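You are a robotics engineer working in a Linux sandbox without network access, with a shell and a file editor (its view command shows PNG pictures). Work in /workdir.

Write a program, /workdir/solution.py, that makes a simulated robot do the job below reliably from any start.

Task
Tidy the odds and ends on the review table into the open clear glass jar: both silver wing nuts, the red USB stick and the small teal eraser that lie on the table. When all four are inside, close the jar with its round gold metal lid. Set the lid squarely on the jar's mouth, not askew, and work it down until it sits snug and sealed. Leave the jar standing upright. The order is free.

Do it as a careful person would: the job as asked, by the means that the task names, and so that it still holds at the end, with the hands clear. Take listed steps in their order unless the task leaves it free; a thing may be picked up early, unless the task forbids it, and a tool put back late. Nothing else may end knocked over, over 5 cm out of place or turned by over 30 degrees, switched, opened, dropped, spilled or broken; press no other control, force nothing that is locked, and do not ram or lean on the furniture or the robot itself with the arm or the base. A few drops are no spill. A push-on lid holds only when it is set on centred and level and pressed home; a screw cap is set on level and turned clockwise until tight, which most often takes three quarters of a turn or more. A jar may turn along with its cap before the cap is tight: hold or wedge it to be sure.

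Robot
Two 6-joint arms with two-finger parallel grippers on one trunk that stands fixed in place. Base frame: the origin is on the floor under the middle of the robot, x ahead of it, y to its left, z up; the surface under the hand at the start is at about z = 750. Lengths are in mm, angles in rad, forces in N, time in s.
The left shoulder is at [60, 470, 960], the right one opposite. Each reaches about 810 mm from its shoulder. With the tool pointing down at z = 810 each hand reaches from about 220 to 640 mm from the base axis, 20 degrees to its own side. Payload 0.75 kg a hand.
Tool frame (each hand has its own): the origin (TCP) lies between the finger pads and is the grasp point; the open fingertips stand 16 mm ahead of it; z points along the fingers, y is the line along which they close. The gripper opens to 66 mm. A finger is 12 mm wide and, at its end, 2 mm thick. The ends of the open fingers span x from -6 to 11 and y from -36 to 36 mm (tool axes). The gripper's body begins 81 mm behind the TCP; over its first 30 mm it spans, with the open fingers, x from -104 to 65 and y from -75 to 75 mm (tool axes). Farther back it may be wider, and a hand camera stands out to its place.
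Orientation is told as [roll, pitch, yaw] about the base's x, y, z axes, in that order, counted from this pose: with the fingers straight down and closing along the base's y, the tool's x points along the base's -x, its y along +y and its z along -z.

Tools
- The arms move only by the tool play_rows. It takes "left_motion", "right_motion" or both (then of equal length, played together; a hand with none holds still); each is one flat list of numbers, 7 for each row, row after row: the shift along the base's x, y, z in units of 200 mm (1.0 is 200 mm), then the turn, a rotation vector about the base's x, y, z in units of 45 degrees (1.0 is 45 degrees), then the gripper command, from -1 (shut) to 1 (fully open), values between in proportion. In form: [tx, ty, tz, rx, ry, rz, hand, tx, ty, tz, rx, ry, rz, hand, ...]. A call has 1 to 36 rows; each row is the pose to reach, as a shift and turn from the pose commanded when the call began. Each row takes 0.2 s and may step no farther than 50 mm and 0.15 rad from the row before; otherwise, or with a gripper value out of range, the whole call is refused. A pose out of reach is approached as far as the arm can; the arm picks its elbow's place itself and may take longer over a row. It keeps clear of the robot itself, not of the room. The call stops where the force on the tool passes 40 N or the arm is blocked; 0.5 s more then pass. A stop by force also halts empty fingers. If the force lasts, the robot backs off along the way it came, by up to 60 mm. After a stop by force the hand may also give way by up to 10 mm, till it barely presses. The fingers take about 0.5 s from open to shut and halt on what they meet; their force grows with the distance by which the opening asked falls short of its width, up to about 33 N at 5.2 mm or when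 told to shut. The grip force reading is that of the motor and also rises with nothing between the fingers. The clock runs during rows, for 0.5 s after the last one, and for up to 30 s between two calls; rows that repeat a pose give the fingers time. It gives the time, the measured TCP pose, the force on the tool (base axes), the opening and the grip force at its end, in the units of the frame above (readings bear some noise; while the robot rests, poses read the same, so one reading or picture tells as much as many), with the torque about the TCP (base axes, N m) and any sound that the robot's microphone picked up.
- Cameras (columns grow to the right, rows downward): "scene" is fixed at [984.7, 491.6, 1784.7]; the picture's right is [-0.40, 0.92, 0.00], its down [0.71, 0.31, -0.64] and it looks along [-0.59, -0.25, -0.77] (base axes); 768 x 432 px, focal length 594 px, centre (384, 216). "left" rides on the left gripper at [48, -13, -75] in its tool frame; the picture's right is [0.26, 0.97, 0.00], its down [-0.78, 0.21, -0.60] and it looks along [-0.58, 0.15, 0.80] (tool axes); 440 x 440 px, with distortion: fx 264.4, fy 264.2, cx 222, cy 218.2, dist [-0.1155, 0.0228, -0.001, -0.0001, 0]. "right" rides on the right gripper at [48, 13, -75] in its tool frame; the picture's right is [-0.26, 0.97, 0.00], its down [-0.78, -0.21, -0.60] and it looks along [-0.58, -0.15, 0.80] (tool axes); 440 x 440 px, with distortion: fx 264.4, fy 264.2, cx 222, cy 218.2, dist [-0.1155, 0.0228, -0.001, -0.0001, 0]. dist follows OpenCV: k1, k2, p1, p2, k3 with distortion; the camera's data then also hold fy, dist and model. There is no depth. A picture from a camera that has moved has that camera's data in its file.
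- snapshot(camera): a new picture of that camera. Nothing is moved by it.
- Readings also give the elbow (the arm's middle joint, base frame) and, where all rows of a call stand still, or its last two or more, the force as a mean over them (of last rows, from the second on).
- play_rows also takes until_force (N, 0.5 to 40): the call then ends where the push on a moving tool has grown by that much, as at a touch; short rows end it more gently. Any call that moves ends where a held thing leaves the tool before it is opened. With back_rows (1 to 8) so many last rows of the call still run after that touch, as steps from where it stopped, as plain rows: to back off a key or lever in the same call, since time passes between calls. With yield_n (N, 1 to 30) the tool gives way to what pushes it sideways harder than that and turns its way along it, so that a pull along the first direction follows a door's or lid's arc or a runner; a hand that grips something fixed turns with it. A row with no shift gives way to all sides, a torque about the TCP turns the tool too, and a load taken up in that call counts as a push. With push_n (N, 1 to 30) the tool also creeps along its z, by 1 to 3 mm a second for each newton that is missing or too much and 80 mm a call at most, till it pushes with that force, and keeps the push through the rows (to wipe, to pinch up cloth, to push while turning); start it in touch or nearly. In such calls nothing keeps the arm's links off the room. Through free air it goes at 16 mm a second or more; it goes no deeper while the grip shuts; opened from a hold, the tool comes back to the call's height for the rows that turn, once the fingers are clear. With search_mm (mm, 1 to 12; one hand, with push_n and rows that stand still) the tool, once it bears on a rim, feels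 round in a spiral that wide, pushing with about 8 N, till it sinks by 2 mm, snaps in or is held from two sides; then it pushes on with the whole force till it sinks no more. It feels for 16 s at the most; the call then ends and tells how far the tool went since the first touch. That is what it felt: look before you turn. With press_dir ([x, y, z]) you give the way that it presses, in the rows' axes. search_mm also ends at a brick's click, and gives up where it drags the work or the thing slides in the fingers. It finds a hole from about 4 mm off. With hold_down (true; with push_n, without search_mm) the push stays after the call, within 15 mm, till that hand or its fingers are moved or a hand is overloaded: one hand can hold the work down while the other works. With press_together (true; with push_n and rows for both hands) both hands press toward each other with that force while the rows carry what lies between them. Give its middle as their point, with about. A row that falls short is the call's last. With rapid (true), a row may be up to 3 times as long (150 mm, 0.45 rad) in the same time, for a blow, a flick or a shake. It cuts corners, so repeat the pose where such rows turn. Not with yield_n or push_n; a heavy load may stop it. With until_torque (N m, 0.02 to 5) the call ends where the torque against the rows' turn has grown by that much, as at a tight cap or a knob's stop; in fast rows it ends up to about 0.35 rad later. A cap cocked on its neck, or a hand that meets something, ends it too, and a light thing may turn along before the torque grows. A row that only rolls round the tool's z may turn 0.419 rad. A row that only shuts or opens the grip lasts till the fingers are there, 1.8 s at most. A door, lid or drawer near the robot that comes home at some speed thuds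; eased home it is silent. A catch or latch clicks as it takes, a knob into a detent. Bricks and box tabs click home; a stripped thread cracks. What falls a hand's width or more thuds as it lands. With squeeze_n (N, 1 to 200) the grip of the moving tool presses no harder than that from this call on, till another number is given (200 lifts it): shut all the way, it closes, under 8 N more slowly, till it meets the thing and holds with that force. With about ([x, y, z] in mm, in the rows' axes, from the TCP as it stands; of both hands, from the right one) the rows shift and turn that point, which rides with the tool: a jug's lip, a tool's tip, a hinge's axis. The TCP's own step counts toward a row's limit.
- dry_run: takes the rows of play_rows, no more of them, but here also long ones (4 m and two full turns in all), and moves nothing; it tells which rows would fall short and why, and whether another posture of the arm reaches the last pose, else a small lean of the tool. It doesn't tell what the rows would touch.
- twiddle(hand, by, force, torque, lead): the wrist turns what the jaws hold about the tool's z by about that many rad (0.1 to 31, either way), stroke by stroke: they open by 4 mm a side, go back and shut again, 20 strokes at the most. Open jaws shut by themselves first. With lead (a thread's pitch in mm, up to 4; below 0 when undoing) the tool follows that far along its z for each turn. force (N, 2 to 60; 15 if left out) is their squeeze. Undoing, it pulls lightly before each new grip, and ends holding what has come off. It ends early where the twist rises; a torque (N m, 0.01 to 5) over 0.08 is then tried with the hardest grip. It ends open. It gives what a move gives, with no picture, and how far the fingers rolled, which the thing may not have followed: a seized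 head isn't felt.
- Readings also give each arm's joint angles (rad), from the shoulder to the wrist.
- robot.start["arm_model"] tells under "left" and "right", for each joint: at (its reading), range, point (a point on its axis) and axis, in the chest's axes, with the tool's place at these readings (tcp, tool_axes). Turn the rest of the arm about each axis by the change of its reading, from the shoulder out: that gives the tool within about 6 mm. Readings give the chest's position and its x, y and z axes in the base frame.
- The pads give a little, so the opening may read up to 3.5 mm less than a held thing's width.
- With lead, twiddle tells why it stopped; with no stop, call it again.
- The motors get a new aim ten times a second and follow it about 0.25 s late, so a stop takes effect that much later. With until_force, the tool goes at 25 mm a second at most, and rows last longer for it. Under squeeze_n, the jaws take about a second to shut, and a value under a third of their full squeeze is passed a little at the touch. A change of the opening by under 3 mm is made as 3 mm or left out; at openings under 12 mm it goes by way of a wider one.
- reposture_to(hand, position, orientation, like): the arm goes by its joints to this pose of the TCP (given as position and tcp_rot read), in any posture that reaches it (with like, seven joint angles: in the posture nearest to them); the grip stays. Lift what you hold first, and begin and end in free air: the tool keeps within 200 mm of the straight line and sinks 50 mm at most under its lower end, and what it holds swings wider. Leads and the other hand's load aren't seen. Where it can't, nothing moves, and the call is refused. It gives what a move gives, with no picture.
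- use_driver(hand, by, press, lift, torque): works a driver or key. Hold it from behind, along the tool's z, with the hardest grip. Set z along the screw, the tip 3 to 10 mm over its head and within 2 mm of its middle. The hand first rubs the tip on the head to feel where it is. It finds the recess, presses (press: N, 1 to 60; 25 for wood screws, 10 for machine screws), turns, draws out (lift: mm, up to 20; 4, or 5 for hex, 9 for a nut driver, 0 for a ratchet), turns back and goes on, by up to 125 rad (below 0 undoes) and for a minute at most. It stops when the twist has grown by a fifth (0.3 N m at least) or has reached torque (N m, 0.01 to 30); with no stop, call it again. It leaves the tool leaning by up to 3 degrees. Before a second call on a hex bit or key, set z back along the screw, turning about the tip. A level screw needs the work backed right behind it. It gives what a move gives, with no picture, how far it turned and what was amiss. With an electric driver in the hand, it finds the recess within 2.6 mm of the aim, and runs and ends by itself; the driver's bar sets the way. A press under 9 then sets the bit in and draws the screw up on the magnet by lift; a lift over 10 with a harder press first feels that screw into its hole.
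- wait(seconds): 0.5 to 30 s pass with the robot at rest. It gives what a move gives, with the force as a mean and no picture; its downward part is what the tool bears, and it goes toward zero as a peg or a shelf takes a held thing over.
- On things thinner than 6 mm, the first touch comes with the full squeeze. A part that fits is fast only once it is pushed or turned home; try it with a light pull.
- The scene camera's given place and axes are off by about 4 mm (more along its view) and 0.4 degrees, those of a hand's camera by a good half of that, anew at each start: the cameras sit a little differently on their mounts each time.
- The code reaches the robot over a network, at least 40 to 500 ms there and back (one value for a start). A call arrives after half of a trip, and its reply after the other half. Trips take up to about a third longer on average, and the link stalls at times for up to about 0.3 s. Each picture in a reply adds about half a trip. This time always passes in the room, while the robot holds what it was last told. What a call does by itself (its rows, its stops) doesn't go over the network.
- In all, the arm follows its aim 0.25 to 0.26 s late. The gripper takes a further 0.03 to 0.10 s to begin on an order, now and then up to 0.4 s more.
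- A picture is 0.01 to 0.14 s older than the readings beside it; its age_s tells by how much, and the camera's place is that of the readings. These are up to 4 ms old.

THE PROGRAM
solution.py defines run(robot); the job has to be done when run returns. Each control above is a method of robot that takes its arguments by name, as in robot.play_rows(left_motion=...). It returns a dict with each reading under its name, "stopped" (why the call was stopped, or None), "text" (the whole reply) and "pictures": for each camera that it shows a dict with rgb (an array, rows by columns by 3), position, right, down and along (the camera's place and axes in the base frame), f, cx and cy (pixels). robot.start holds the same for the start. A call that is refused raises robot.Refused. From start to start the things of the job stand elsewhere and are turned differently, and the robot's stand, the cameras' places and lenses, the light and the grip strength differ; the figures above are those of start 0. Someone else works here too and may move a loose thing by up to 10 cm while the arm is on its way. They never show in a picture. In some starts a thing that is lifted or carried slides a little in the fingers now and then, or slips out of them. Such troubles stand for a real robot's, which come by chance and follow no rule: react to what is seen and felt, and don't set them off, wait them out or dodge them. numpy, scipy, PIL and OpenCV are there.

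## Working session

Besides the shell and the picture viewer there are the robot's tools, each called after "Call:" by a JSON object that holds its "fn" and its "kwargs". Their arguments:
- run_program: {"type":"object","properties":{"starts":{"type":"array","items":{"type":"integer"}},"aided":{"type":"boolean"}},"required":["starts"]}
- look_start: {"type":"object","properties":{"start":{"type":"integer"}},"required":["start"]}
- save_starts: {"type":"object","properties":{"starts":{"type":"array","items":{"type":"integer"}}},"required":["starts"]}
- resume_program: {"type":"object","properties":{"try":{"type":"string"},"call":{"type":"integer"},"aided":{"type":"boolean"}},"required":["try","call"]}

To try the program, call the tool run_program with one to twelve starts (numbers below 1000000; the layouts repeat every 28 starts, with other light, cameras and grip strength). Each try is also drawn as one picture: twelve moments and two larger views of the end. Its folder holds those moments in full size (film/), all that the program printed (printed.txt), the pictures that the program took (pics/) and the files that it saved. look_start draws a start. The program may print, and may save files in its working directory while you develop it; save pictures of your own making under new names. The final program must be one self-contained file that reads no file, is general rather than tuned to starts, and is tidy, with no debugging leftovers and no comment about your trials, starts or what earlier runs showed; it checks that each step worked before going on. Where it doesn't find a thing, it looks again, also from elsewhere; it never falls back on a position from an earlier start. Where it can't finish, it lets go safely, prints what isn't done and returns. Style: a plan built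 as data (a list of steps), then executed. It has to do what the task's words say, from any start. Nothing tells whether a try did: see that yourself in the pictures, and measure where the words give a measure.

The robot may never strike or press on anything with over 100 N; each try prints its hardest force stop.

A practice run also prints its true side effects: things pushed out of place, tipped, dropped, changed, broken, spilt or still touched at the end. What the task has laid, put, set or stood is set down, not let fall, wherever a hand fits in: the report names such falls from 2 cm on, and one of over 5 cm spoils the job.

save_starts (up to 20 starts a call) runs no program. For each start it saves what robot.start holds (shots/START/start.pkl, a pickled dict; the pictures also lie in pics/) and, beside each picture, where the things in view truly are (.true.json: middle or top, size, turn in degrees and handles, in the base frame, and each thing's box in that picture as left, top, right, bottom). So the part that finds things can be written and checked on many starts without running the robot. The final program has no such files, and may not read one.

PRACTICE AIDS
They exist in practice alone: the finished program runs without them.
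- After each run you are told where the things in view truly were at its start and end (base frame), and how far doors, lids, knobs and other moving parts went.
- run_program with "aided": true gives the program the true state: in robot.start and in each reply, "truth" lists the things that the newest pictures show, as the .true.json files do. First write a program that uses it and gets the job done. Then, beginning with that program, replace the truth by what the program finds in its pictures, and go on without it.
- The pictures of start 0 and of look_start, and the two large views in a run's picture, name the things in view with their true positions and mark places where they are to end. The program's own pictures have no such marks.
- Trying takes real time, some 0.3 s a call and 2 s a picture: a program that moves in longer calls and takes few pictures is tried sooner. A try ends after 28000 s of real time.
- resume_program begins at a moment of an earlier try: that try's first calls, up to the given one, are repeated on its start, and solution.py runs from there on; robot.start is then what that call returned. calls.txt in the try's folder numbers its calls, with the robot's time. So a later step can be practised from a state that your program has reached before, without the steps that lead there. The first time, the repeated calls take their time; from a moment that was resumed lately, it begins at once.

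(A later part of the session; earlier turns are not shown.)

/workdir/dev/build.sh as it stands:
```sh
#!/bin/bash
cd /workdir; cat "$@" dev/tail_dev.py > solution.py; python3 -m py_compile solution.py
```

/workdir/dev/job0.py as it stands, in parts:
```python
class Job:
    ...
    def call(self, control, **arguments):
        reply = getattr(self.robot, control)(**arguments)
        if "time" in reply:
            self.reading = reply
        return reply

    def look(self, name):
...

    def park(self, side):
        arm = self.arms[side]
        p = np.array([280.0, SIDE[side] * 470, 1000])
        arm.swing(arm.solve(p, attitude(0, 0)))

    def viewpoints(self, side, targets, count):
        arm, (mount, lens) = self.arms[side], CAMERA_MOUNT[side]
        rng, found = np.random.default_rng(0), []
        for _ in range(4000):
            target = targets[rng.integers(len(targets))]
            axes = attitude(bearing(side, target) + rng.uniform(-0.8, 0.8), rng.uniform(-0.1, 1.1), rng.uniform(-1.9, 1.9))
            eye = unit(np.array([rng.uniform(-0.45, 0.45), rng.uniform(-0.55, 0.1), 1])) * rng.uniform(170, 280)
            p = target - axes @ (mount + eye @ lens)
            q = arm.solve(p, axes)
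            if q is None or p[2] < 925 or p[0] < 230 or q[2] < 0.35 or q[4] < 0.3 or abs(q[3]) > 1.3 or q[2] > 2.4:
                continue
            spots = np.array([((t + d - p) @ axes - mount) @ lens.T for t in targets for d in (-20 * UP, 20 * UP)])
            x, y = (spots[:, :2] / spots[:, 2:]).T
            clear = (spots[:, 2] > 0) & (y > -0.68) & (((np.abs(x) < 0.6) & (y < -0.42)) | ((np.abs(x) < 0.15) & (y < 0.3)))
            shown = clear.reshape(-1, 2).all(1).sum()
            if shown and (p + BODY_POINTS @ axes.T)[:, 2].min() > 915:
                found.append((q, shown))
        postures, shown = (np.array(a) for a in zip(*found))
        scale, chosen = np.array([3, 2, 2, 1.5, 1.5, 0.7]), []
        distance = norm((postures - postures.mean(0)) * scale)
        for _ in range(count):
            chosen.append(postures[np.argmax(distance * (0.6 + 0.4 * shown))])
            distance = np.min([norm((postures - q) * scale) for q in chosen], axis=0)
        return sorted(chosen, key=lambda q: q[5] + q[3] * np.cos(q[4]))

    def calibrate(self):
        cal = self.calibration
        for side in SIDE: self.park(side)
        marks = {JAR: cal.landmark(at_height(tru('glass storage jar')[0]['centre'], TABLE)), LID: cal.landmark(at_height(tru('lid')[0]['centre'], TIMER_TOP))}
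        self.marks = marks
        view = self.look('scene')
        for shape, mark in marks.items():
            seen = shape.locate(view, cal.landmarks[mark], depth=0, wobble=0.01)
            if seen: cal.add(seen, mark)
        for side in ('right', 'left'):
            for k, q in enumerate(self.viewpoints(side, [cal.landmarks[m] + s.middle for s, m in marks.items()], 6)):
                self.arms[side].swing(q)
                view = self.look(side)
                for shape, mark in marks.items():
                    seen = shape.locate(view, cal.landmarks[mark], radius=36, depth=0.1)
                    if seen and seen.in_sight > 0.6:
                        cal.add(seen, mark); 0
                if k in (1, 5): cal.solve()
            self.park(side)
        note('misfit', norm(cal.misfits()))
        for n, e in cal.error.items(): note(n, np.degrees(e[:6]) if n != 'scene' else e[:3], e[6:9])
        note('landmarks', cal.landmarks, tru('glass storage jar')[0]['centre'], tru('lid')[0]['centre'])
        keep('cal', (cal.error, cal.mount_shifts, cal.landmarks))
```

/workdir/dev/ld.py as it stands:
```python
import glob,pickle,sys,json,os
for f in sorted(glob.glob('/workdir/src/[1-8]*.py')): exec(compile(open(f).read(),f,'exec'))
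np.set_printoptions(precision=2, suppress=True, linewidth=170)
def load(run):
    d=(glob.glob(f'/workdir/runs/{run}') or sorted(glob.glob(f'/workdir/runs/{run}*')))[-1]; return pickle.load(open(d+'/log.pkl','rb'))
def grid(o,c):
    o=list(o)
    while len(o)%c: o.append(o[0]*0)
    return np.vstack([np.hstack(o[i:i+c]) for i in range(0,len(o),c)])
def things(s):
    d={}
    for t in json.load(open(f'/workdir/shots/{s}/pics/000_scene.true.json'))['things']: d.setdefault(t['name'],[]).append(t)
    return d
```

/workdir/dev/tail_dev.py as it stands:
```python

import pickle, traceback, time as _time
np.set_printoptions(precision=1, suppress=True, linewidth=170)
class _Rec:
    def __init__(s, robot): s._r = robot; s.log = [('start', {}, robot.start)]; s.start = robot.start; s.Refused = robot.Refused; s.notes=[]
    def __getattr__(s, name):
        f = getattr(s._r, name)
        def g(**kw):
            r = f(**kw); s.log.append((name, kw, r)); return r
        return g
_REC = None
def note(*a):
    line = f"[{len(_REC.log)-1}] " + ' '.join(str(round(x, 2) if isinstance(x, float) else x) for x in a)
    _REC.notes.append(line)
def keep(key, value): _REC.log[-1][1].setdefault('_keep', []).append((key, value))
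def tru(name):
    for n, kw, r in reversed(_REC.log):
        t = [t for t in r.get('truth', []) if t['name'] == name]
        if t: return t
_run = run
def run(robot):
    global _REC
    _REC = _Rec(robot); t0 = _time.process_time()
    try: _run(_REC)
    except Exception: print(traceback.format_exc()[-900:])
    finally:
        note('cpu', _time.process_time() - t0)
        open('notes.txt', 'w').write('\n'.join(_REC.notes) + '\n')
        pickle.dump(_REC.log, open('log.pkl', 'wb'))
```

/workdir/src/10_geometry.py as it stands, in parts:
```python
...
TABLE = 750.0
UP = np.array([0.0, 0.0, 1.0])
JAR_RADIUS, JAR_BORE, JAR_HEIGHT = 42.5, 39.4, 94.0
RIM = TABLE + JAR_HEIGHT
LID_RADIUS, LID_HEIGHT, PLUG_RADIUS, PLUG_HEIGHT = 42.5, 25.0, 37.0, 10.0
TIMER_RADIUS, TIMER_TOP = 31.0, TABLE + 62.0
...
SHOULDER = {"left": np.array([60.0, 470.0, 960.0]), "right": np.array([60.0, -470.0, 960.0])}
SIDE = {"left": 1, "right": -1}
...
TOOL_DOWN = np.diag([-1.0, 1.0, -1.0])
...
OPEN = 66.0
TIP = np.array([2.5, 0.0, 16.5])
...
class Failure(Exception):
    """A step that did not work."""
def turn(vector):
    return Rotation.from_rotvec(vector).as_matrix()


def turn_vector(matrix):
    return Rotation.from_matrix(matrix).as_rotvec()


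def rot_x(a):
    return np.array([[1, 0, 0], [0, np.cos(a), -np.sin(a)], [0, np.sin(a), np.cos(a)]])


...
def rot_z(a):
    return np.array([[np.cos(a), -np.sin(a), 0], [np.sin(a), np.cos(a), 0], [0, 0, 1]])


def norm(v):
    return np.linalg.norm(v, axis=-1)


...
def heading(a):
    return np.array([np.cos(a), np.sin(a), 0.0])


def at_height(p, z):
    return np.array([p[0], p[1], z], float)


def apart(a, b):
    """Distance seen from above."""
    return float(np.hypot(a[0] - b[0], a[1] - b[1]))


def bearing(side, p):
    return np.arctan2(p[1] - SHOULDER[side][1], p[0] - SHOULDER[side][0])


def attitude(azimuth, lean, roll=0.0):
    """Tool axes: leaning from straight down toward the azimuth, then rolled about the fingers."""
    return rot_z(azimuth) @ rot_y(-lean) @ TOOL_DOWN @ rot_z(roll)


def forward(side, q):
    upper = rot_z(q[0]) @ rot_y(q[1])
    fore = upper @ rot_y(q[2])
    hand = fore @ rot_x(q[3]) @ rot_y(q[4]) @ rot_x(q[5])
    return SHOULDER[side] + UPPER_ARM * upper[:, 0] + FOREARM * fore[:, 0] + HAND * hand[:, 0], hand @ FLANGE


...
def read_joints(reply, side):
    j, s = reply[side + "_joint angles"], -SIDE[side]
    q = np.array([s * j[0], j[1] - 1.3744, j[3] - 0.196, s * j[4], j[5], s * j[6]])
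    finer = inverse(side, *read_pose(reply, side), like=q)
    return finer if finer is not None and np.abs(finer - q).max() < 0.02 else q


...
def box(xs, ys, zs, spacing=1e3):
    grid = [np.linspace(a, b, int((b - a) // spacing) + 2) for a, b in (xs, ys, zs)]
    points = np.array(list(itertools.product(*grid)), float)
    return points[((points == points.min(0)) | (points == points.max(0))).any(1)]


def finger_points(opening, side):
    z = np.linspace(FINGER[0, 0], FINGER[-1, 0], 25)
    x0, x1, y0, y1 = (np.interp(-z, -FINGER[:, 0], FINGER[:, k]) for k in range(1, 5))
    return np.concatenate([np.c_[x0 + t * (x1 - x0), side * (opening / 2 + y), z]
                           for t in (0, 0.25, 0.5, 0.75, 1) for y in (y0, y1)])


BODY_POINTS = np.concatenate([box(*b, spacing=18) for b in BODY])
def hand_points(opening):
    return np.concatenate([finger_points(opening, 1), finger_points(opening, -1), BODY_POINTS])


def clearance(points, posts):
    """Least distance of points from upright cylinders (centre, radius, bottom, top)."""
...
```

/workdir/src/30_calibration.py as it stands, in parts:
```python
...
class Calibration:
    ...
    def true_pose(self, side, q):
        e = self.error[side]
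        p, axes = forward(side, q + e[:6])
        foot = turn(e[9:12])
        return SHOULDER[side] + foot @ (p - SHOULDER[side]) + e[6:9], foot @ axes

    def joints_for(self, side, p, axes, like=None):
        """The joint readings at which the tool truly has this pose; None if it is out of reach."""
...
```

View /workdir/pics/a.png

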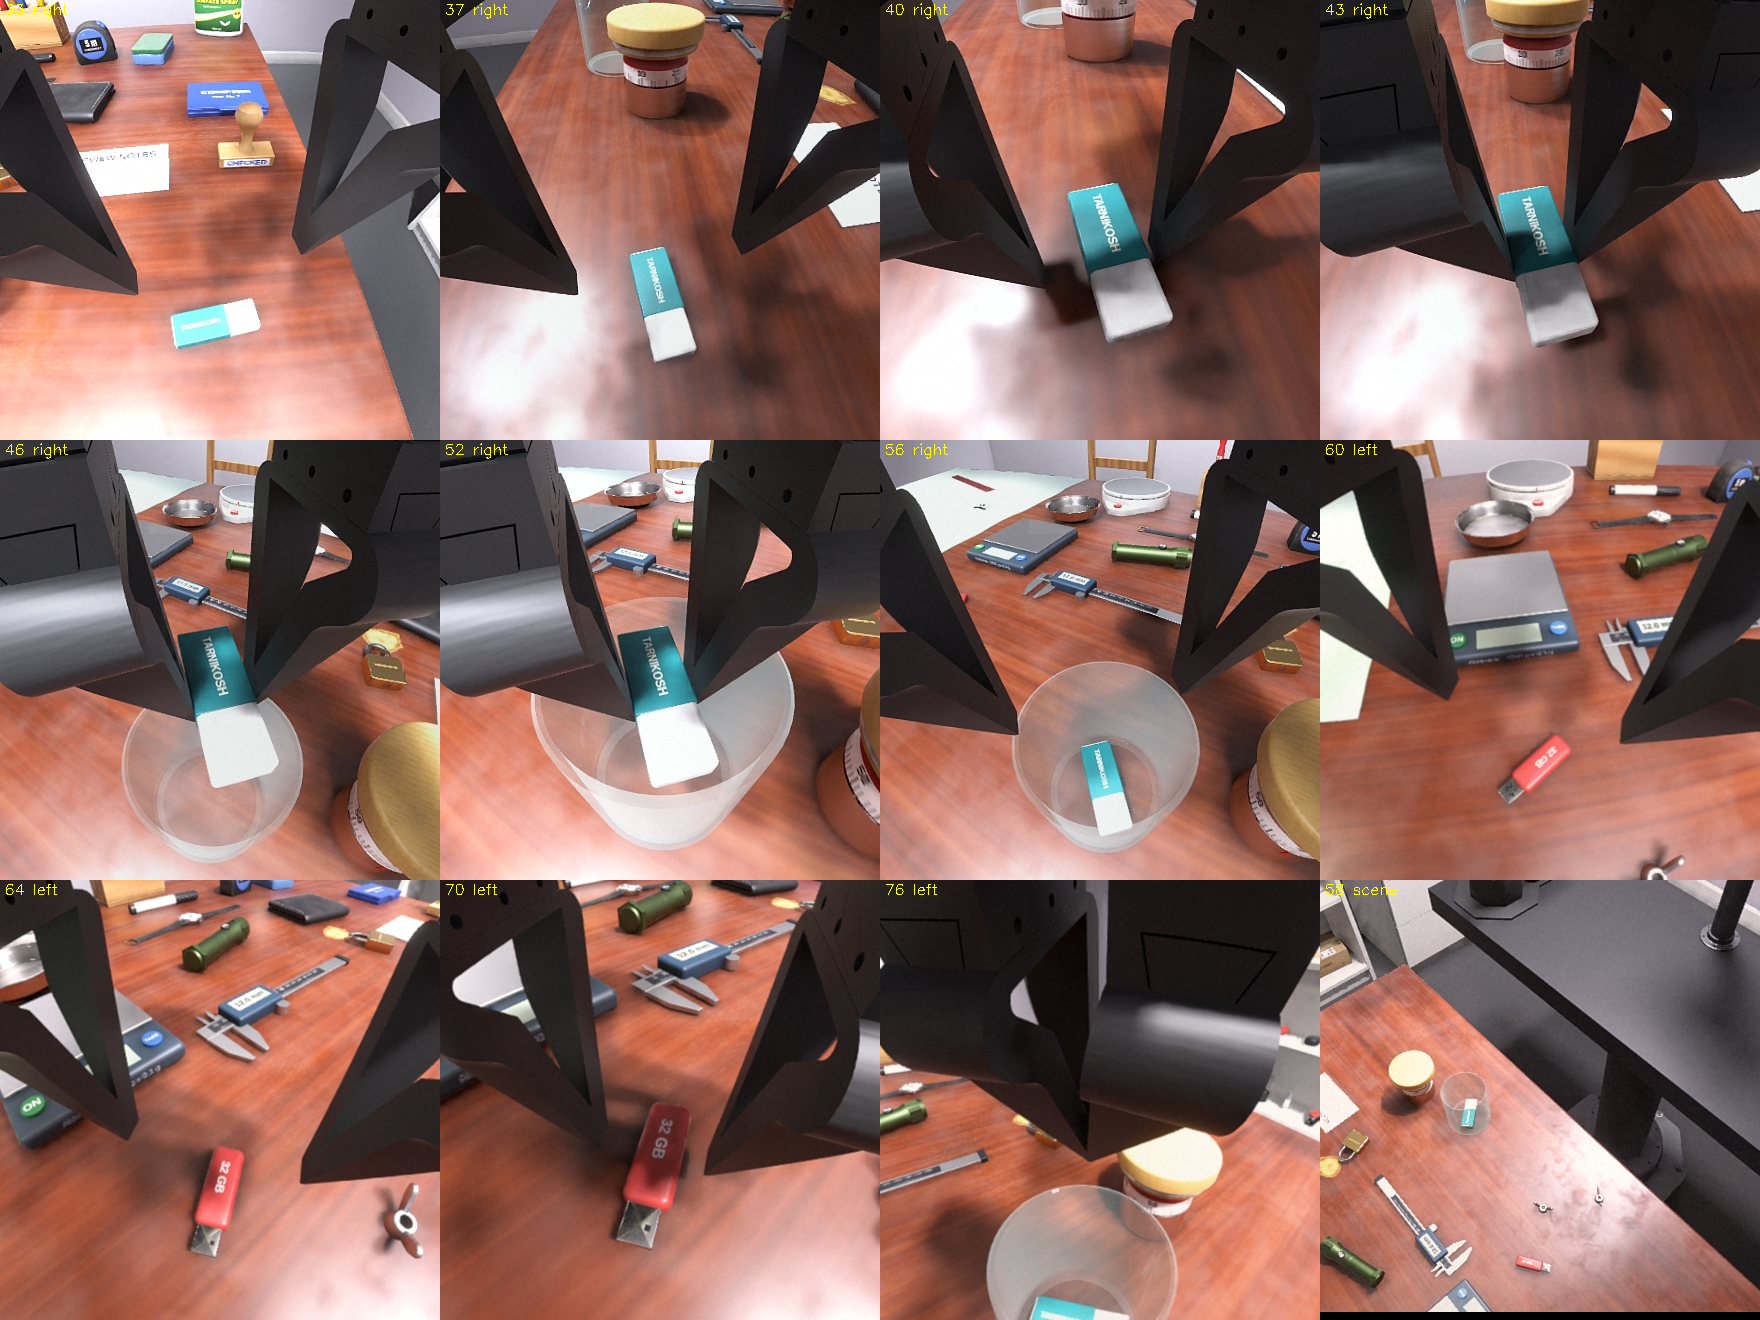

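```bash
cd /workdir; cat > src/40_arm.py <<'E'
# ---------------------------------------------------------------- motion

def slack(q):
    """How far friction makes each joint trail its command; the shoulder's grows with its load."""
    return np.radians([0.14, 0.6 + 0.66 * np.cos(q[1]), 0.4, 0.1, 0.22, 0.14])


def strain(q):
    """A cost for awkward postures. Near full stretch, friction alone reads like a collision."""
    if q is None or not (0.55 < q[2] < 2.6 and q[4] > 0.15 and abs(q[3]) < 1.9 and abs(q[5]) < 2.7):
        return np.inf
    return 3 * max(0, 0.75 - q[2]) + 2 * max(0, 0.4 - q[4]) + 0.1 * abs(q[3]) + 0.08 * abs(q[5])


class Arm:
    """One arm, moved in calibrated coordinates, with each command led by the joints' slack."""
    COMPLIANCE = np.radians([0.35, 0.39, 0.28, 1.2, 0.7, 2.3]) / 1000

    def __init__(self, job, side):
        self.job, self.side = job, side
        self.opening = OPEN
        self.lead = np.zeros(6)
        self.load = np.zeros((0, 3))

    @property
    def joints(self):
        return read_joints(self.job.reading, self.side)

    @property
    def width(self):
        return self.job.reading[self.side + "_width"]

    @property
    def force(self):
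        return np.array(self.job.reading[self.side + "_force"])

    def pose(self, q=None):
        return self.job.calibration.true_pose(self.side, self.joints if q is None else q)

    def solve(self, p, axes, like=None):
        return self.job.calibration.joints_for(self.side, p, axes, like)

    def outline(self, q=None):
        """Points of the hand and of what it holds."""
        p, axes = self.pose(q)
        return p + np.r_[hand_points(max(self.width, self.opening)), self.load] @ axes.T

    def send(self, commands, openings, **options):
        """Play as many joint commands as fit into one call; returns their number and the reason of a stop."""
        first = last = forward(self.side, self.joints + self.lead)
        rows, done = [], 0
        for q, opening in zip(commands, openings):
            goal = forward(self.side, q)
            shift, twist = goal[0] - last[0], turn_vector(goal[1] @ last[1].T)
            parts = int(max(norm(shift) / 48, norm(twist) / 0.14)) + 1
            if len(rows) + parts > 36:
                break
            for t in np.arange(1, parts + 1) / parts:
                rows.append(np.r_[(last[0] + t * shift - first[0]) / 200,
                                  turn_vector(turn(t * twist) @ last[1] @ first[1].T) / (np.pi / 4),
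                                  np.clip(2 * opening / OPEN - 1, -1, 1)])
            last, self.opening, done = goal, float(opening), done + 1
        if not done:
            raise Failure(f"the {self.side} arm is far from its way")
        reply = self.job.call("play_rows", **{self.side + "_motion": np.ravel(rows).tolist()}, **options)
        self.lead = np.zeros(6) if reply["stopped"] else commands[done - 1] - self.joints
        return done, reply["stopped"]

    def play(self, path, openings=None, **options):
        """Follow joint waypoints, one row each; tells why the arm was stopped, if it was."""
        path = np.array(path)
        openings = np.broadcast_to(self.opening if openings is None else openings, len(path))
        while len(path):
            start, leads = self.joints, [self.lead]
            for before, q in zip([start, *path], path):
                leads.append(np.clip(leads[-1] + 25 * (q - before), -slack(q), slack(q)))
            done, stopped = self.send(path + leads[1:], openings, **options)
            if stopped:
                return stopped
            lead, loose = leads[done], slack(self.joints)
            dragged = (np.abs(lead) > 0.9 * loose) & (np.sign(lead) * (self.joints - start) > 0.007)
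            self.lead = np.where(dragged, lead, np.clip(self.lead, -loose, loose))
            path, openings = path[done:], openings[done:]
        return None

    def straight(self, p, axes, step, start=None):
        """Joint waypoints along a straight line."""
        q = self.joints if start is None else start
        p0, axes0 = self.pose(q)
        twist = turn_vector(axes @ axes0.T)
        count = int(max(norm(p - p0) / step, norm(twist) / min(0.1, step / 150))) + 1
        path = []
        for t in np.arange(1, count + 1) / count:
            q = self.solve(p0 + t * (p - p0), turn(t * twist) @ axes0, like=q)
            if q is None:
                raise Failure(f"the {self.side} arm can't reach {np.round(p)}")
            path.append(q)
        return path

    def line(self, p, axes=None, step=15):
        path = self.straight(p, self.pose()[1] if axes is None else axes, step)
        return self.play(path + path[-1:])

    def reach(self, p, axes, step=15, tolerance=1.5):
        """Move straight to a pose in free air and correct until the fingertips are there."""
        for _ in range(6):
            self.line(p, axes, step)
            here, axes_here = self.pose()
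            if norm(here - p) < tolerance and norm(turn_vector(axes_here @ axes.T)) < 0.012 * tolerance:
                return
        if norm(here - p) > 3 + tolerance:
            raise Failure(f"the {self.side} hand doesn't get to {np.round(p)}")

    def sink(self, p, axes, step=6):
        """Go down to a pose that may touch something; tells how far above it the hand stays."""
        for _ in range(3):
            stopped = self.line(p, axes, step)
            left = self.pose()[0][2] - p[2]
            if stopped or left < 1:
                break
        return left

    def sweep(self, a, b):
        """Joint waypoints from one posture to another, with an easy start and end."""
        poses = [forward(self.side, a + t * (b - a)) for t in np.linspace(0, 1, 9)]
        rows = sum(max(norm(u[0] - v[0]) / 32, norm(turn_vector(u[1] @ v[1].T)) / 0.11)
                   for u, v in zip(poses, poses[1:]))
        t = np.linspace(0, 1, int(np.ceil(rows)) + 2)[1:]
        return list(a + (0.5 * t + 0.25 * (1 - np.cos(np.pi * t)))[:, None] * (b - a))

    def raised(self, q, level):
        """The posture with the hand lifted until its lowest point is at this level."""
        p, axes = self.pose(q)
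        rise = level - self.outline(q)[:, 2].min()
        if rise > 0:
            for back in range(0, 100, 4):
                lifted = self.solve(p + rise * UP - back * heading(q[0]), axes, like=q)
                if lifted is not None and lifted[2] > min(q[2] - 0.02, 0.75):
                    return lifted
        return q

    def travel(self, goal):
        """Go to a posture in free air, up and over the jar and the lid where they are in the way."""
        for _ in range(4):
            start = self.joints
            for level in (TABLE, RIM + 25, RIM + 55, RIM + 95):
                up, over = self.raised(start, level), self.raised(goal, level)
                across = self.sweep(up, over)
                if all(self.job.room(self.outline(q)) > 18 for q in across):
                    break
            rise = [] if up is start else self.sweep(start, up)
            fall = [] if over is goal else self.sweep(over, goal)
            if start[4] * goal[4] < 0:
                stopped = (rise and self.play(rise)) or self.reposture(over) or self.play(fall + [goal])
            else:
                stopped = self.play(rise + across + fall + [goal])
            if not stopped:
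                return
        raise Failure(f"the {self.side} hand is stopped on its way")

    def reposture(self, q):
        p, axes = forward(self.side, q)
        s = -SIDE[self.side]
        self.lead = np.zeros(6)
        return self.job.call("reposture_to", hand=self.side, position=p.tolist(),
                             orientation=Rotation.from_matrix(axes @ TOOL_DOWN).as_euler("xyz").tolist(),
                             like=[s * q[0], q[1] + 1.3744, 0.0, q[2] + 0.196, s * q[3], q[4], s * q[5]])["stopped"]

    def grip(self, opening, rows=3):
        self.send([self.joints + self.lead] * rows, [opening] * rows)

    def push(self, change):
        """Change the force with which the hand bears on something, through the joints' softness."""
        q = self.joints
        torques = np.array([(self.pose(q + 1e-4 * e)[0] - self.pose(q)[0]) @ change for e in np.eye(6)]) / 1e-4
        commands = q + self.lead + np.outer([0.34, 0.67, 1, 1], self.COMPLIANCE * torques)
        return self.send(commands, [self.opening] * 4)[1]


E
cat > src/50_planning.py <<'E'
# ---------------------------------------------------------------- planning

def tip_down(spot, axes, opening):
    """The TCP's place with the fingers around a spot and their lowest point just over the table."""
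    p = spot - axes @ (TIP - [0, 0, 3])
    lowest = (p + hand_points(opening) @ axes.T)[:, 2].min()
    return p + axes[:, 2] * (lowest - TABLE - 0.5) / -axes[2, 2]


def plan_grasp(arm, thing, posts):
    """The easiest grasp across a thing that keeps clear of the posts: (cost, spot, axes), or None."""
    kind, options = thing.kind, []
    for flip, twist, pitch, bank, shift in itertools.product(
            (0, np.pi), kind.twists, np.radians([-15, 0, 10, 20, 30, 38]),
            np.radians([0, 7, -7, 14, -14, 21, -21, 28, -28]), kind.shifts):
        cost = 0.6 * abs(pitch) + 2 * abs(bank) + 6 * bank ** 2 + 1.2 * abs(twist) + 0.02 * abs(shift)
        options.append((cost, flip + twist, pitch, bank, shift))
    hand, best = hand_points(kind.opening), None
    for cost, yaw, pitch, bank, shift in sorted(options):
        if best and cost >= best[0]:
            break
        axes = rot_z(thing.yaw + yaw) @ rot_x(bank) @ attitude(0, pitch)
        spot = thing.place + shift * heading(thing.yaw) + 0.4 * kind.size[2] * UP
        p = spot - axes @ TIP
        cost += max(strain(arm.solve(p - d * axes[:, 2], axes)) for d in (0, HOVER))
        if cost < (best[0] if best else np.inf):
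            points = tip_down(spot, axes, kind.opening) + hand @ axes.T
            gap = min(clearance(points - d * axes[:, 2], posts) for d in (0, HOVER / 2, HOVER))
            cost += max(0, 14 - gap) / 8
            if gap > 3 and points[-len(BODY_POINTS):, 2].min() > TABLE + 28 and (not best or cost < best[0]):
                best = (cost, spot, axes)
    return best


def plan_release(arm, jar, load, opening, floor):
    """The pose that takes a load deepest into the jar, down to `floor`: (cost, place, axes), or None."""
    points, options = np.r_[finger_points(opening, 1), finger_points(opening, -1), load], []
    for lean, roll in itertools.product(np.radians(np.arange(-10, 61, 5)), np.radians(np.arange(-90, 91, 30))):
        axes = attitude(bearing(arm.side, jar), lean, roll)
        turned, bottom = points @ axes.T, (load @ axes.T)[:, 2].min()
        for z in np.arange(floor, RIM - 4, 3.0) - bottom:
            inside = np.r_[turned[turned[:, 2] + z < RIM + 5], load @ axes.T]
            centre, radius = cv2.minEnclosingCircle(inside[:, :2].astype(np.float32))
            if radius < JAR_BORE - 4:
                p = at_height(jar[:2] - centre, z)
                cost = max(strain(arm.solve(at_height(p, h), axes)) for h in (z, RIM + 12 - bottom))
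                if cost < np.inf and arm.job.room(p + BODY_POINTS @ axes.T) > 8:
                    options.append((cost + (z + (load.mean(0) @ axes.T)[2] - RIM) / 25 + 0.2 * abs(lean), p, axes))
                break
    return min(options, key=lambda option: option[0], default=None)


def facing(arm, target, distance, least_lean=0.0, roll=0.0):
    """The most upright easy posture that points the fingers at a target from a distance, or None."""
    options = []
    for lean in np.arange(least_lean, 1.3, 0.07):
        axes = attitude(bearing(arm.side, target), lean, roll)
        q = arm.solve(target - distance * axes[:, 2], axes)
        if strain(q) < np.inf and arm.job.room(arm.outline(q)) > 12:
            options.append((strain(q) + 0.5 * lean, q))
    return min(options, key=lambda option: option[0])[1] if options else None


E
cat > dev/kinds0.py <<'E'
HOVER = 55.0
JAR_FLOOR = TABLE + 5

@dataclass(frozen=True)
class Kind:
    name: str
    size: tuple
    opening: float
    twists: tuple
    shifts: tuple

ERASER = Kind("eraser", (62, 22, 12), 40, (0, 0.3, -0.3), (0, 10, -10, 19, -19))
USB_STICK = Kind("usb stick", (58, 18, 9), 36, (0, 0.3, -0.3), (-3, -13, 5))
WING_NUT = Kind("wing nut", (38, 14, 19), 34, (0, 0.3, -0.3, 0.6, -0.6), (0,))

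@dataclass
class Thing:
    kind: Kind
    place: np.ndarray
    yaw: float

    def corners(self):
        l, w, h = self.kind.size
        return self.place + box((-l / 2, l / 2), (-w / 2, w / 2), (0, h)) @ rot_z(self.yaw).T

E
python3 - <<'E'
s=open('/workdir/dev/job0.py').read()
s=s.replace("arm.swing(","arm.travel(").replace("].swing(","].travel(").replace("q[2] < 0.35","q[2] < 0.75")
s=s.replace("    def park(self, side):","""    posts = []
    def room(self, points):
        return min(clearance(points, self.posts), points[:, 2].min() - TABLE - 15)

    def park(self, side):""")
open('/workdir/dev/job0.py','w').write(s)
E
cat > dev/t12.py <<'E'
from ld import *
exec(open('kinds0.py').read());exec(open('job0.py').read())
class R: start=pickle.load(open('/workdir/shots/0/start.pkl','rb'))
job=Job(R)
for s in range(28):
    T=things(s); jar=at_height(T['glass storage jar'][0]['centre'],TABLE); lid=at_height(T['lid'][0]['centre'],TIMER_TOP)
    job.posts = posts = [(jar, JAR_RADIUS, TABLE, RIM), (lid, LID_RADIUS, TABLE, TIMER_TOP + LID_HEIGHT)]
    line=f'{s:2d} '
    for kind in (ERASER,USB_STICK,WING_NUT):
      for t in T[kind.name]:
        thing = Thing(kind, at_height(t['centre'], TABLE), np.radians(t['yaw']))
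        side = min(SIDE, key=lambda s: max(apart(SHOULDER[s], thing.place), apart(SHOULDER[s], jar) - 60)); arm=job.arms[side]
        g=plan_grasp(arm,thing,posts)
        if g is None: line+=f'| {side[0]} NONE {apart(SHOULDER[side],thing.place):.0f}       '; continue
        A=g[2]; p=tip_down(g[1],A,kind.size[1]); load=(thing.corners()-p)@A
        r=plan_release(arm,jar,load,t['size'][1]+7,JAR_FLOOR+4)
        line+=f'| {side[0]} c{g[0]:.1f} p{np.degrees(np.arcsin(-A[2,0])):3.0f} b{np.degrees(np.arcsin(A[2,1])):3.0f} t{np.degrees(np.arcsin(A[:,1]@heading(thing.yaw))):3.0f} s{apart(g[1],thing.place):2.0f} '+('NOREL' if r is None else f'l{np.degrees(np.arccos(-r[2][2,2])):2.0f} f{(r[1]+load.mean(0)@r[2].T)[2]-JAR_FLOOR-t["size"][2]/2:2.0f}')
    print(line)
E
cd dev; time python3 t12.py
```

```text
Traceback (most recent call last):
  File "/workdir/dev/t12.py", line 13, in <module>
    g=plan_grasp(arm,thing,posts)
  File "/workdir/src/50_planning.py", line 25, in plan_grasp
    cost += max(strain(arm.solve(p - d * axes[:, 2], axes)) for d in (0, HOVER))
                                                                         ^^^^^
NameError: name 'HOVER' is not defined

real	0m0.519s
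user	0m0.510s
sys	0m0.080s
```

```bash
cd /workdir/dev; sed -i "1,2c import ld\nfor f in ('kinds0.py','job0.py'): exec(open(f).read(),ld.__dict__)\nfrom ld import *" t12.py; time python3 t12.py
```

```text
 0 | r c0.0 p -0 b  0 t -0 s 0 l25 f71| l c0.1 p -0 b  0 t -0 s 3 l15 f59| l c0.2 p 20 b  0 t  0 s 0 l15 f52| l c0.1 p 10 b  0 t -0 s 0 l15 f54
 1 | r c0.1 p -0 b  0 t  0 s 0 l 0 f58| l c0.1 p -0 b  0 t  0 s 3 l15 f65| l c0.1 p -0 b  0 t -0 s 0 l20 f55| l c0.4 p 20 b  0 t -0 s 0 l20 f55
 2 | r c0.1 p -0 b  0 t -0 s 0 l10 f63| l c0.2 p 10 b  0 t -0 s 3 l40 f75| l c0.1 p -0 b  0 t -0 s 0 l40 f71| l c0.0 p -0 b  0 t  0 s 0 l40 f71
 3 | r c0.0 p -0 b  0 t -0 s 0 l 0 f58| l c0.1 p -0 b  0 t  0 s 3 l 0 f55| l c0.0 p -0 b  0 t -0 s 0 l 0 f52| l c0.1 p -0 b  0 t  0 s 0 l 0 f52
 4 | r c1.4 p 30 b  7 t 17 s 0 l 5 f55| l c0.2 p -0 b  0 t -0 s 3 l20 f71| l c0.1 p -0 b  0 t -0 s 0 l25 f62| l c0.0 p -0 b  0 t  0 s 0 l25 f62
 5 | r c0.0 p -0 b  0 t -0 s 0 l25 f71| l c0.2 p -0 b  0 t  0 s 3 l20 f62| l c1.4 p 20 b -7 t 34 s 0 l20 f54| l c0.1 p -0 b  0 t  0 s 0 l20 f55
 6 | r c0.1 p -0 b  0 t -0 s 0 l 0 f58| l c0.1 p -0 b  0 t -0 s 3 l15 f65| l c0.1 p -0 b  0 t -0 s 0 l20 f55| l c0.1 p -0 b  0 t  0 s 0 l20 f55
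 7 | r c0.1 p -0 b  0 t -0 s 0 l10 f63| l c0.1 p -0 b  0 t -0 s 3 l10 f57| l c0.0 p -0 b  0 t -0 s 0 l10 f52| l c0.1 p -0 b  0 t -0 s 0 l10 f52
 8 | r c0.1 p -0 b  0 t -0 s 0 l20 f68| l c0.2 p -0 b  0 t -0 s 3 l 0 f55| l c0.0 p -0 b  0 t -0 s 0 l 0 f52| l c0.1 p -0 b  0 t -0 s 0 l 0 f52
 9 | r c0.8 p 30 b  0 t 17 s 0 l10 f59| l c0.1 p -0 b  0 t -0 s 3 l10 f60| l c0.0 p -0 b  0 t  0 s 0 l10 f52| l c0.1 p 10 b  0 t -0 s 0 l10 f52
10 | r c0.1 p -0 b  0 t -0 s 0 l 0 f58| l c0.2 p -0 b  0 t -0 s 3 l20 f62| l c0.2 p 10 b  0 t -0 s 0 l20 f55| l c0.1 p -0 b  0 t -0 s 0 l20 f55
11 | r c0.1 p -0 b  0 t  0 s 0 l 0 f58| l c0.1 p -0 b  0 t -0 s 3 l 0 f55| l c0.1 p -0 b  0 t -0 s 0 l 0 f52| l c0.1 p -0 b  0 t -0 s 0 l 0 f52
12 | r c0.0 p -0 b  0 t -0 s 0 l10 f63| l c0.1 p -0 b  0 t  0 s 3 l10 f60| l c0.2 p 10 b  0 t -0 s 0 l15 f54| l c0.1 p -0 b  0 t  0 s 0 l15 f54
13 | r c0.1 p -0 b  0 t -0 s 0 l30 f73| l c0.1 p -0 b  0 t  0 s 3 l20 f62| l c0.0 p -0 b  0 t -0 s 0 l20 f55| l c0.2 p 10 b  0 t -0 s 0 l20 f55
14 | r c0.0 p -0 b  0 t -0 s 0 l 0 f58| l c0.1 p -0 b  0 t -0 s 3 l15 f65| l c1.7 p 38 b  7 t-34 s 0 l15 f49| l c0.1 p -0 b  0 t  0 s 0 l20 f55
15 | r c0.1 p -0 b  0 t  0 s 0 l 0 f58| l c0.1 p -0 b  0 t  0 s 3 l25 f73| l c0.5 p -0 b -7 t -0 s 0 l25 f60| l c0.0 p -0 b  0 t -0 s 0 l25 f62
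16 | r c1.5 p 30 b  0 t 17 s19 l10 f59| l c0.1 p -0 b  0 t -0 s 3 l 0 f55| l c0.9 p 30 b  0 t-17 s 0 l 0 f49| l c0.4 p -0 b -7 t -0 s 0 l 0 f50
17 | r c0.1 p -0 b  0 t -0 s 0 l25 f71| l c0.1 p -0 b  0 t  0 s 3 l 0 f55| l c0.8 p -0 b -7 t -0 s 0 l 0 f50| l c0.1 p -0 b  0 t -0 s 0 l 0 f52
18 | r c0.1 p -0 b  0 t -0 s 0 l10 f63| l c0.1 p -0 b  0 t  0 s 3 l30 f69| l c0.1 p -0 b  0 t  0 s 0 l35 f67| l c0.3 p 20 b  0 t -0 s 0 l30 f64
19 | r c0.1 p -0 b  0 t -0 s 0 l30 f73| l c0.1 p -0 b  0 t -0 s 5 l10 f54| l c0.0 p -0 b  0 t -0 s 0 l 0 f52| l c0.2 p -0 b  0 t -0 s 0 l 0 f52
20 | r c0.1 p -0 b  0 t  0 s 0 l20 f68| l c0.1 p -0 b  0 t -0 s 3 l30 f69| l c0.7 p -0 b -7 t  0 s 0 l30 f64| l c0.0 p -0 b  0 t  0 s 0 l30 f66
21 | r c0.2 p 10 b  0 t -0 s 0 l10 f61| l c0.1 p -0 b  0 t -0 s 3 l15 f65| l c0.0 p -0 b  0 t  0 s 0 l20 f55| l c0.1 p 10 b  0 t  0 s 0 l20 f55
22 | r c0.2 p 10 b  0 t -0 s 0 l 0 f57| l c0.3 p 10 b  0 t -0 s 3 l25 f68| l c0.5 p 30 b  0 t -0 s 0 l25 f60| l c0.1 p -0 b  0 t  0 s 0 l25 f62
23 | r c0.0 p -0 b  0 t -0 s 0 l 5 f61| l c0.2 p -0 b  0 t -0 s 3 l50 f82| r c0.8 p 30 b  0 t-17 s 0 l10 f49| r c0.1 p -0 b  0 t -0 s 0 l10 f52
24 | r c0.2 p -0 b  0 t -0 s 0 l 0 f58| l c0.1 p -0 b  0 t -0 s 3 l20 f62| l c0.2 p 10 b  0 t -0 s 0 l20 f55| l c0.0 p -0 b  0 t  0 s 0 l25 f62
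25 | r c0.8 p 38 b  0 t -0 s 0 l20 f67| l c0.2 p -0 b  0 t -0 s 3 l15 f59| l c0.0 p -0 b  0 t -0 s 0 l20 f55| l c0.2 p -0 b  0 t -0 s 0 l20 f55
26 | r c0.0 p -0 b  0 t -0 s 0 l20 f68| l c0.1 p -0 b  0 t -0 s 3 l 0 f55| l c0.1 p -0 b  0 t  0 s 0 l 0 f52| l c0.1 p -0 b  0 t -0 s 0 l 0 f52
27 | r c0.0 p -0 b  0 t -0 s 0 l25 f71| l c0.1 p -0 b  0 t  0 s 3 l10 f60| l c0.4 p -0 b -7 t  0 s 0 l15 f51| l c0.1 p -0 b  0 t  0 s 0 l10 f52
real	0m41.173s
user	0m40.784s
sys	0m0.062s
```

```bash
cd /workdir; cat > dev/x3.py <<'E'
def st(job, tag, side):
    r = job.reading
    note(tag, job.arms[side].pose()[0], 'w', r[side+'_width'], 'gf', r[side+'_finger_force'], 'F', r[side+'_force'], r['stopped'], r.get('heard'))

def run(robot):
    job = Job(robot)
    job.posts = [(tru('glass storage jar')[0]['centre'], JAR_RADIUS, TABLE, RIM), (tru('lid')[0]['centre'], LID_RADIUS, TABLE, TIMER_TOP + LID_HEIGHT)]
    job.calibrate(); cal = job.calibration
    job.look('scene')
    lid = cal.landmarks[job.marks[LID]]; jar = cal.landmarks[job.marks[JAR]]
    job.posts = posts = [(jar, JAR_RADIUS, TABLE, RIM), (lid, LID_RADIUS, TABLE, TIMER_TOP + LID_HEIGHT)]
    off = jar - at_height(tru('glass storage jar')[0]['centre'], TABLE); keep('off', off)
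    todo = [(kind, t) for kind in (ERASER, USB_STICK, WING_NUT) for t in tru(kind.name)]
    for k, (kind, t) in enumerate(todo):
        def now():
            u = min(tru(kind.name), key=lambda u: apart(u['centre'], t['centre'])); note('truth', u['centre'], u['yaw'], u['tilt'], 'jar', tru('glass storage jar')[0]['centre'])
            return Thing(kind, at_height(u['centre'], TABLE) + off, np.radians(u['yaw']))
        thing = now()
        side = min(SIDE, key=lambda s: max(apart(SHOULDER[s], thing.place), apart(SHOULDER[s], jar) - 60))
        arm = job.arms[side]; note('==', kind.name, side)
        arm.opening = OPEN
        arm.travel(facing(arm, thing.place, 135)); job.look(side); thing = now()
        _, spot, axes = plan_grasp(arm, thing, posts)
        p = tip_down(spot, axes, kind.opening)
        arm.opening = kind.opening + 10
        arm.travel(arm.solve(p - HOVER * axes[:, 2], axes)); job.look(side); thing = now()
        arm.opening = kind.opening
        arm.reach(p - 24 * axes[:, 2], axes)
        arm.sink(p, axes); st(job, 'down', side); note('err', arm.pose()[0] - p)
        arm.grip(0, 4); st(job, 'shut', side)
        P, A = arm.pose(); load = (thing.corners() - P) @ A; load[:, 1] -= load[:, 1].mean(); arm.load = load
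        arm.line(p - 45 * axes[:, 2], axes, step=10); st(job, 'lift', side); job.look(side); now()
        arm.travel(facing(arm, at_height(jar, RIM), 85)); st(job, 'over', side); job.look(side); now()
        _, p2, axes2 = plan_release(arm, jar, load, arm.width + 7, JAR_FLOOR + 4 + 10 * k)
        high = at_height(p2, RIM + 12 - (load @ axes2.T)[:, 2].min())
        arm.travel(arm.solve(high + 10 * UP, axes2)); arm.reach(high, axes2, tolerance=2)
        arm.sink(p2, axes2, 8); st(job, 'in', side); note('err', arm.pose()[0] - p2)
        arm.grip(arm.width + 7, 3); st(job, 'open', side); arm.load = np.zeros((0, 3))
        arm.line(at_height(p2, RIM + 35), axes2, step=12)
        arm.opening = OPEN; arm.travel(facing(arm, at_height(jar, RIM - 30), 100)); job.look(side)
        note('truth', [(u['centre'], u['tilt'], u['foot_top_z']) for u in tru(t['name'])], tru('glass storage jar')[0]['centre'])
        job.park(side); job.look('scene')
E
dev/build.sh src/{10,20,30,40,50}_*.py dev/kinds0.py dev/job0.py dev/x3.py
```

```text
(no output)
```

Call:
{"fn": "run_program", "kwargs": {"starts": [16,23,14,5], "aided": true}}

```text
start 16: the program ran to its end; ended at 228 s after 120 calls; force stops 0; side effects: none; picture: runs/010_start16/film.png
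truly, at the start (base frame, mm): wing nut middle [378.0, 105.0, 760.0], turned -179.0 degrees; glass storage jar middle [351.0, 26.0, 797.0], turned 53.0 degrees; wing nut middle [457.0, 89.0, 760.0], turned 175.0 degrees; usb stick middle [516.0, 267.0, 754.0], turned -177.0 degrees; eraser middle [399.0, -130.0, 756.0], turned 89.0 degrees; lid middle [470.0, -120.0, 825.0], turned -90.0 degrees; dial middle [470.0, -120.0, 798.0], turned to 0.0 degrees (shut 0.0, open 355.0); kitchen timer middle [470.0, -120.0, 767.0], turned -90.0 degrees; tare button middle [644.0, 254.0, 768.0], slid to -0.0 (shut 0.0, open 2.0); calliper slider middle [633.0, 156.0, 757.0], slid to 12.0 (shut 0.0, open 145.0); scale power button middle [644.0, 346.0, 768.0], slid to -0.0 (shut 0.0, open 2.0); digital calliper middle [624.0, 99.0, 754.0], turned -90.0 degrees
truly, at the end (base frame, mm): wing nut middle [351.0, 31.0, 773.0], turned -52.0 degrees; glass storage jar middle [351.0, 26.0, 797.0], turned 53.0 degrees; wing nut middle [322.0, 24.0, 765.0], turned 87.0 degrees; usb stick middle [352.0, 25.0, 759.0], turned 122.0 degrees; eraser middle [411.0, -33.0, 756.0], turned 89.0 degrees; rubber stamp middle [630.0, -380.0, 785.0], turned -90.0 degrees; lid middle [470.0, -120.0, 825.0], turned -90.0 degrees
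truly, parts that move: dial turns from 0 (shut) to 355 (open) degrees: 0 at the start, 0 to 0 on the way, 0 at the end; tare button slides from 0 (shut) to 2 (open) mm: -0 at the start, -0 to -0 on the way, -0 at the end; calliper slider slides from 0 (shut) to 145 (open) mm: 12 at the start, 12 to 12 on the way, 12 at the end; scale power button slides from 0 (shut) to 2 (open) mm: -0 at the start, -0 to -0 on the way, -0 at the end; ink pad lid turns from 0 (shut) to 150 (open) degrees: -0 at the start, -0 to -0 on the way, -0 at the end; torch button slides from 0 (shut) to 2 (open) mm: -0 at the start, -0 to -0 on the way, -0 at the end; small carton lid turns from 0 (shut) to 150 (open) degrees: -0 at the start, -0 to -0 on the way, -0 at the end

start 23: the program ran to its end; ended at 229 s after 116 calls; force stops 0; side effects: none; picture: runs/010_start23/film.png
truly, at the start (base frame, mm): wing nut middle [333.0, 88.0, 760.0], turned -53.0 degrees; glass storage jar middle [486.0, -105.0, 797.0], turned 59.0 degrees; wing nut middle [322.0, -1.0, 760.0], turned -65.0 degrees; usb stick middle [362.0, 217.0, 754.0], turned -144.0 degrees; eraser middle [415.0, -451.0, 756.0], turned -152.0 degrees; lid middle [470.0, -220.0, 825.0], turned -90.0 degrees; dial middle [470.0, -220.0, 798.0], turned to 0.0 degrees (shut 0.0, open 355.0); kitchen timer middle [470.0, -220.0, 767.0], turned -90.0 degrees
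truly, at the end (base frame, mm): wing nut middle [494.0, -89.0, 777.0], turned -115.0 degrees; glass storage jar middle [486.0, -105.0, 797.0], turned 59.0 degrees; wing nut middle [509.0, -113.0, 761.0], turned -105.0 degrees; usb stick middle [480.0, -117.0, 774.0], turned 134.0 degrees; eraser middle [485.0, -103.0, 761.0], turned -141.0 degrees; lid middle [470.0, -220.0, 825.0], turned -90.0 degrees; dial middle [470.0, -220.0, 798.0], turned to 0.0 degrees (shut 0.0, open 355.0); kitchen timer middle [470.0, -220.0, 767.0], turned -90.0 degrees; rubber stamp middle [630.0, -480.0, 785.0], turned -90.0 degrees
truly, parts that move: dial turns from 0 (shut) to 355 (open) degrees: 0 at the start, 0 to 0 on the way, 0 at the end; ink pad lid turns from 0 (shut) to 150 (open) degrees: -0 at the start, -0 to -0 on the way, -0 at the end; calliper slider slides from 0 (shut) to 145 (open) mm: 12 at the start, 12 to 12 on the way, 12 at the end; tare button slides from 0 (shut) to 2 (open) mm: -0 at the start, -0 to -0 on the way, -0 at the end; torch button slides from 0 (shut) to 2 (open) mm: -0 at the start, -0 to -0 on the way, -0 at the end; scale power button slides from 0 (shut) to 2 (open) mm: -0 at the start, -0 to -0 on the way, -0 at the end; small carton lid turns from 0 (shut) to 150 (open) degrees: -0 at the start, -0 to -0 on the way, -0 at the end

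start 14: the program ran to its end; ended at 234 s after 125 calls; force stops 0; side effects: none; picture: runs/010_start14/film.png
truly, at the start (base frame, mm): wing nut middle [573.0, 45.0, 760.0], turned -120.0 degrees; glass storage jar middle [388.0, -30.0, 797.0], turned 108.0 degrees; wing nut middle [476.0, 164.0, 760.0], turned 65.0 degrees; usb stick middle [372.0, 306.0, 754.0], turned -75.0 degrees; eraser middle [457.0, -253.0, 756.0], turned 53.0 degrees; lid middle [520.0, -170.0, 825.0], turned -90.0 degrees; dial middle [520.0, -170.0, 798.0], turned to 0.0 degrees (shut 0.0, open 355.0); kitchen timer middle [520.0, -170.0, 767.0], turned -90.0 degrees
truly, at the end (base frame, mm): wing nut middle [398.0, -7.0, 760.0], turned -24.0 degrees; glass storage jar middle [388.0, -30.0, 797.0], turned 108.0 degrees; wing nut middle [372.0, -6.0, 766.0], turned -148.0 degrees; usb stick middle [388.0, -34.0, 759.0], turned -55.0 degrees; eraser middle [470.0, -348.0, 756.0], turned 53.0 degrees; lid middle [520.0, -170.0, 825.0], turned -90.0 degrees; dial middle [520.0, -170.0, 798.0], turned to 0.0 degrees (shut 0.0, open 355.0)
truly, parts that move: dial turns from 0 (shut) to 355 (open) degrees: 0 at the start, 0 to 0 on the way, 0 at the end; calliper slider slides from 0 (shut) to 145 (open) mm: 12 at the start, 12 to 12 on the way, 12 at the end; ink pad lid turns from 0 (shut) to 150 (open) degrees: -0 at the start, -0 to -0 on the way, -0 at the end; torch button slides from 0 (shut) to 2 (open) mm: -0 at the start, -0 to -0 on the way, -0 at the end; tare button slides from 0 (shut) to 2 (open) mm: -0 at the start, -0 to -0 on the way, -0 at the end; scale power button slides from 0 (shut) to 2 (open) mm: -0 at the start, -0 to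 -0 on the way, -0 at the end; small carton lid turns from 0 (shut) to 150 (open) degrees: -0 at the start, -0 to -0 on the way, -0 at the end

start 5: the program ran to its end; ended at 239 s after 124 calls; force stops 0; side effects: none; picture: runs/010_start5/film.png
truly, at the start (base frame, mm): wing nut middle [581.0, 111.0, 760.0], turned 44.0 degrees; glass storage jar middle [464.0, 13.0, 797.0], turned -142.0 degrees; wing nut middle [367.0, 153.0, 760.0], turned 33.0 degrees; usb stick middle [445.0, 396.0, 754.0], turned 84.0 degrees; eraser middle [381.0, -266.0, 756.0], turned -125.0 degrees; lid middle [520.0, -170.0, 825.0], turned -90.0 degrees; dial middle [520.0, -170.0, 798.0], turned to 0.0 degrees (shut 0.0, open 355.0); kitchen timer middle [520.0, -170.0, 767.0], turned -90.0 degrees; padlock middle [690.0, -150.0, 757.0], turned -70.0 degrees
truly, at the end (base frame, mm): wing nut middle [479.0, -12.0, 778.0], turned 36.0 degrees; glass storage jar middle [464.0, 13.0, 797.0], turned -142.0 degrees; wing nut middle [488.0, 9.0, 766.0], turned 79.0 degrees; usb stick middle [464.0, 6.0, 772.0], turned 130.0 degrees; eraser middle [460.0, 16.0, 761.0], turned -133.0 degrees; lid middle [520.0, -170.0, 825.0], turned -90.0 degrees; dial middle [520.0, -170.0, 798.0], turned to 0.0 degrees (shut 0.0, open 355.0)
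truly, parts that move: dial turns from 0 (shut) to 355 (open) degrees: 0 at the start, 0 to 0 on the way, 0 at the end; calliper slider slides from 0 (shut) to 145 (open) mm: 12 at the start, 12 to 12 on the way, 12 at the end; tare button slides from 0 (shut) to 2 (open) mm: -0 at the start, -0 to -0 on the way, -0 at the end; torch button slides from 0 (shut) to 2 (open) mm: -0 at the start, -0 to -0 on the way, -0 at the end; ink pad lid turns from 0 (shut) to 150 (open) degrees: -0 at the start, -0 to -0 on the way, -0 at the end; scale power button slides from 0 (shut) to 2 (open) mm: -0 at the start, -0 to -0 on the way, -0 at the end; small carton lid turns from 0 (shut) to 150 (open) degrees: -0 at the start, -0 to -0 on the way, -0 at the end
```

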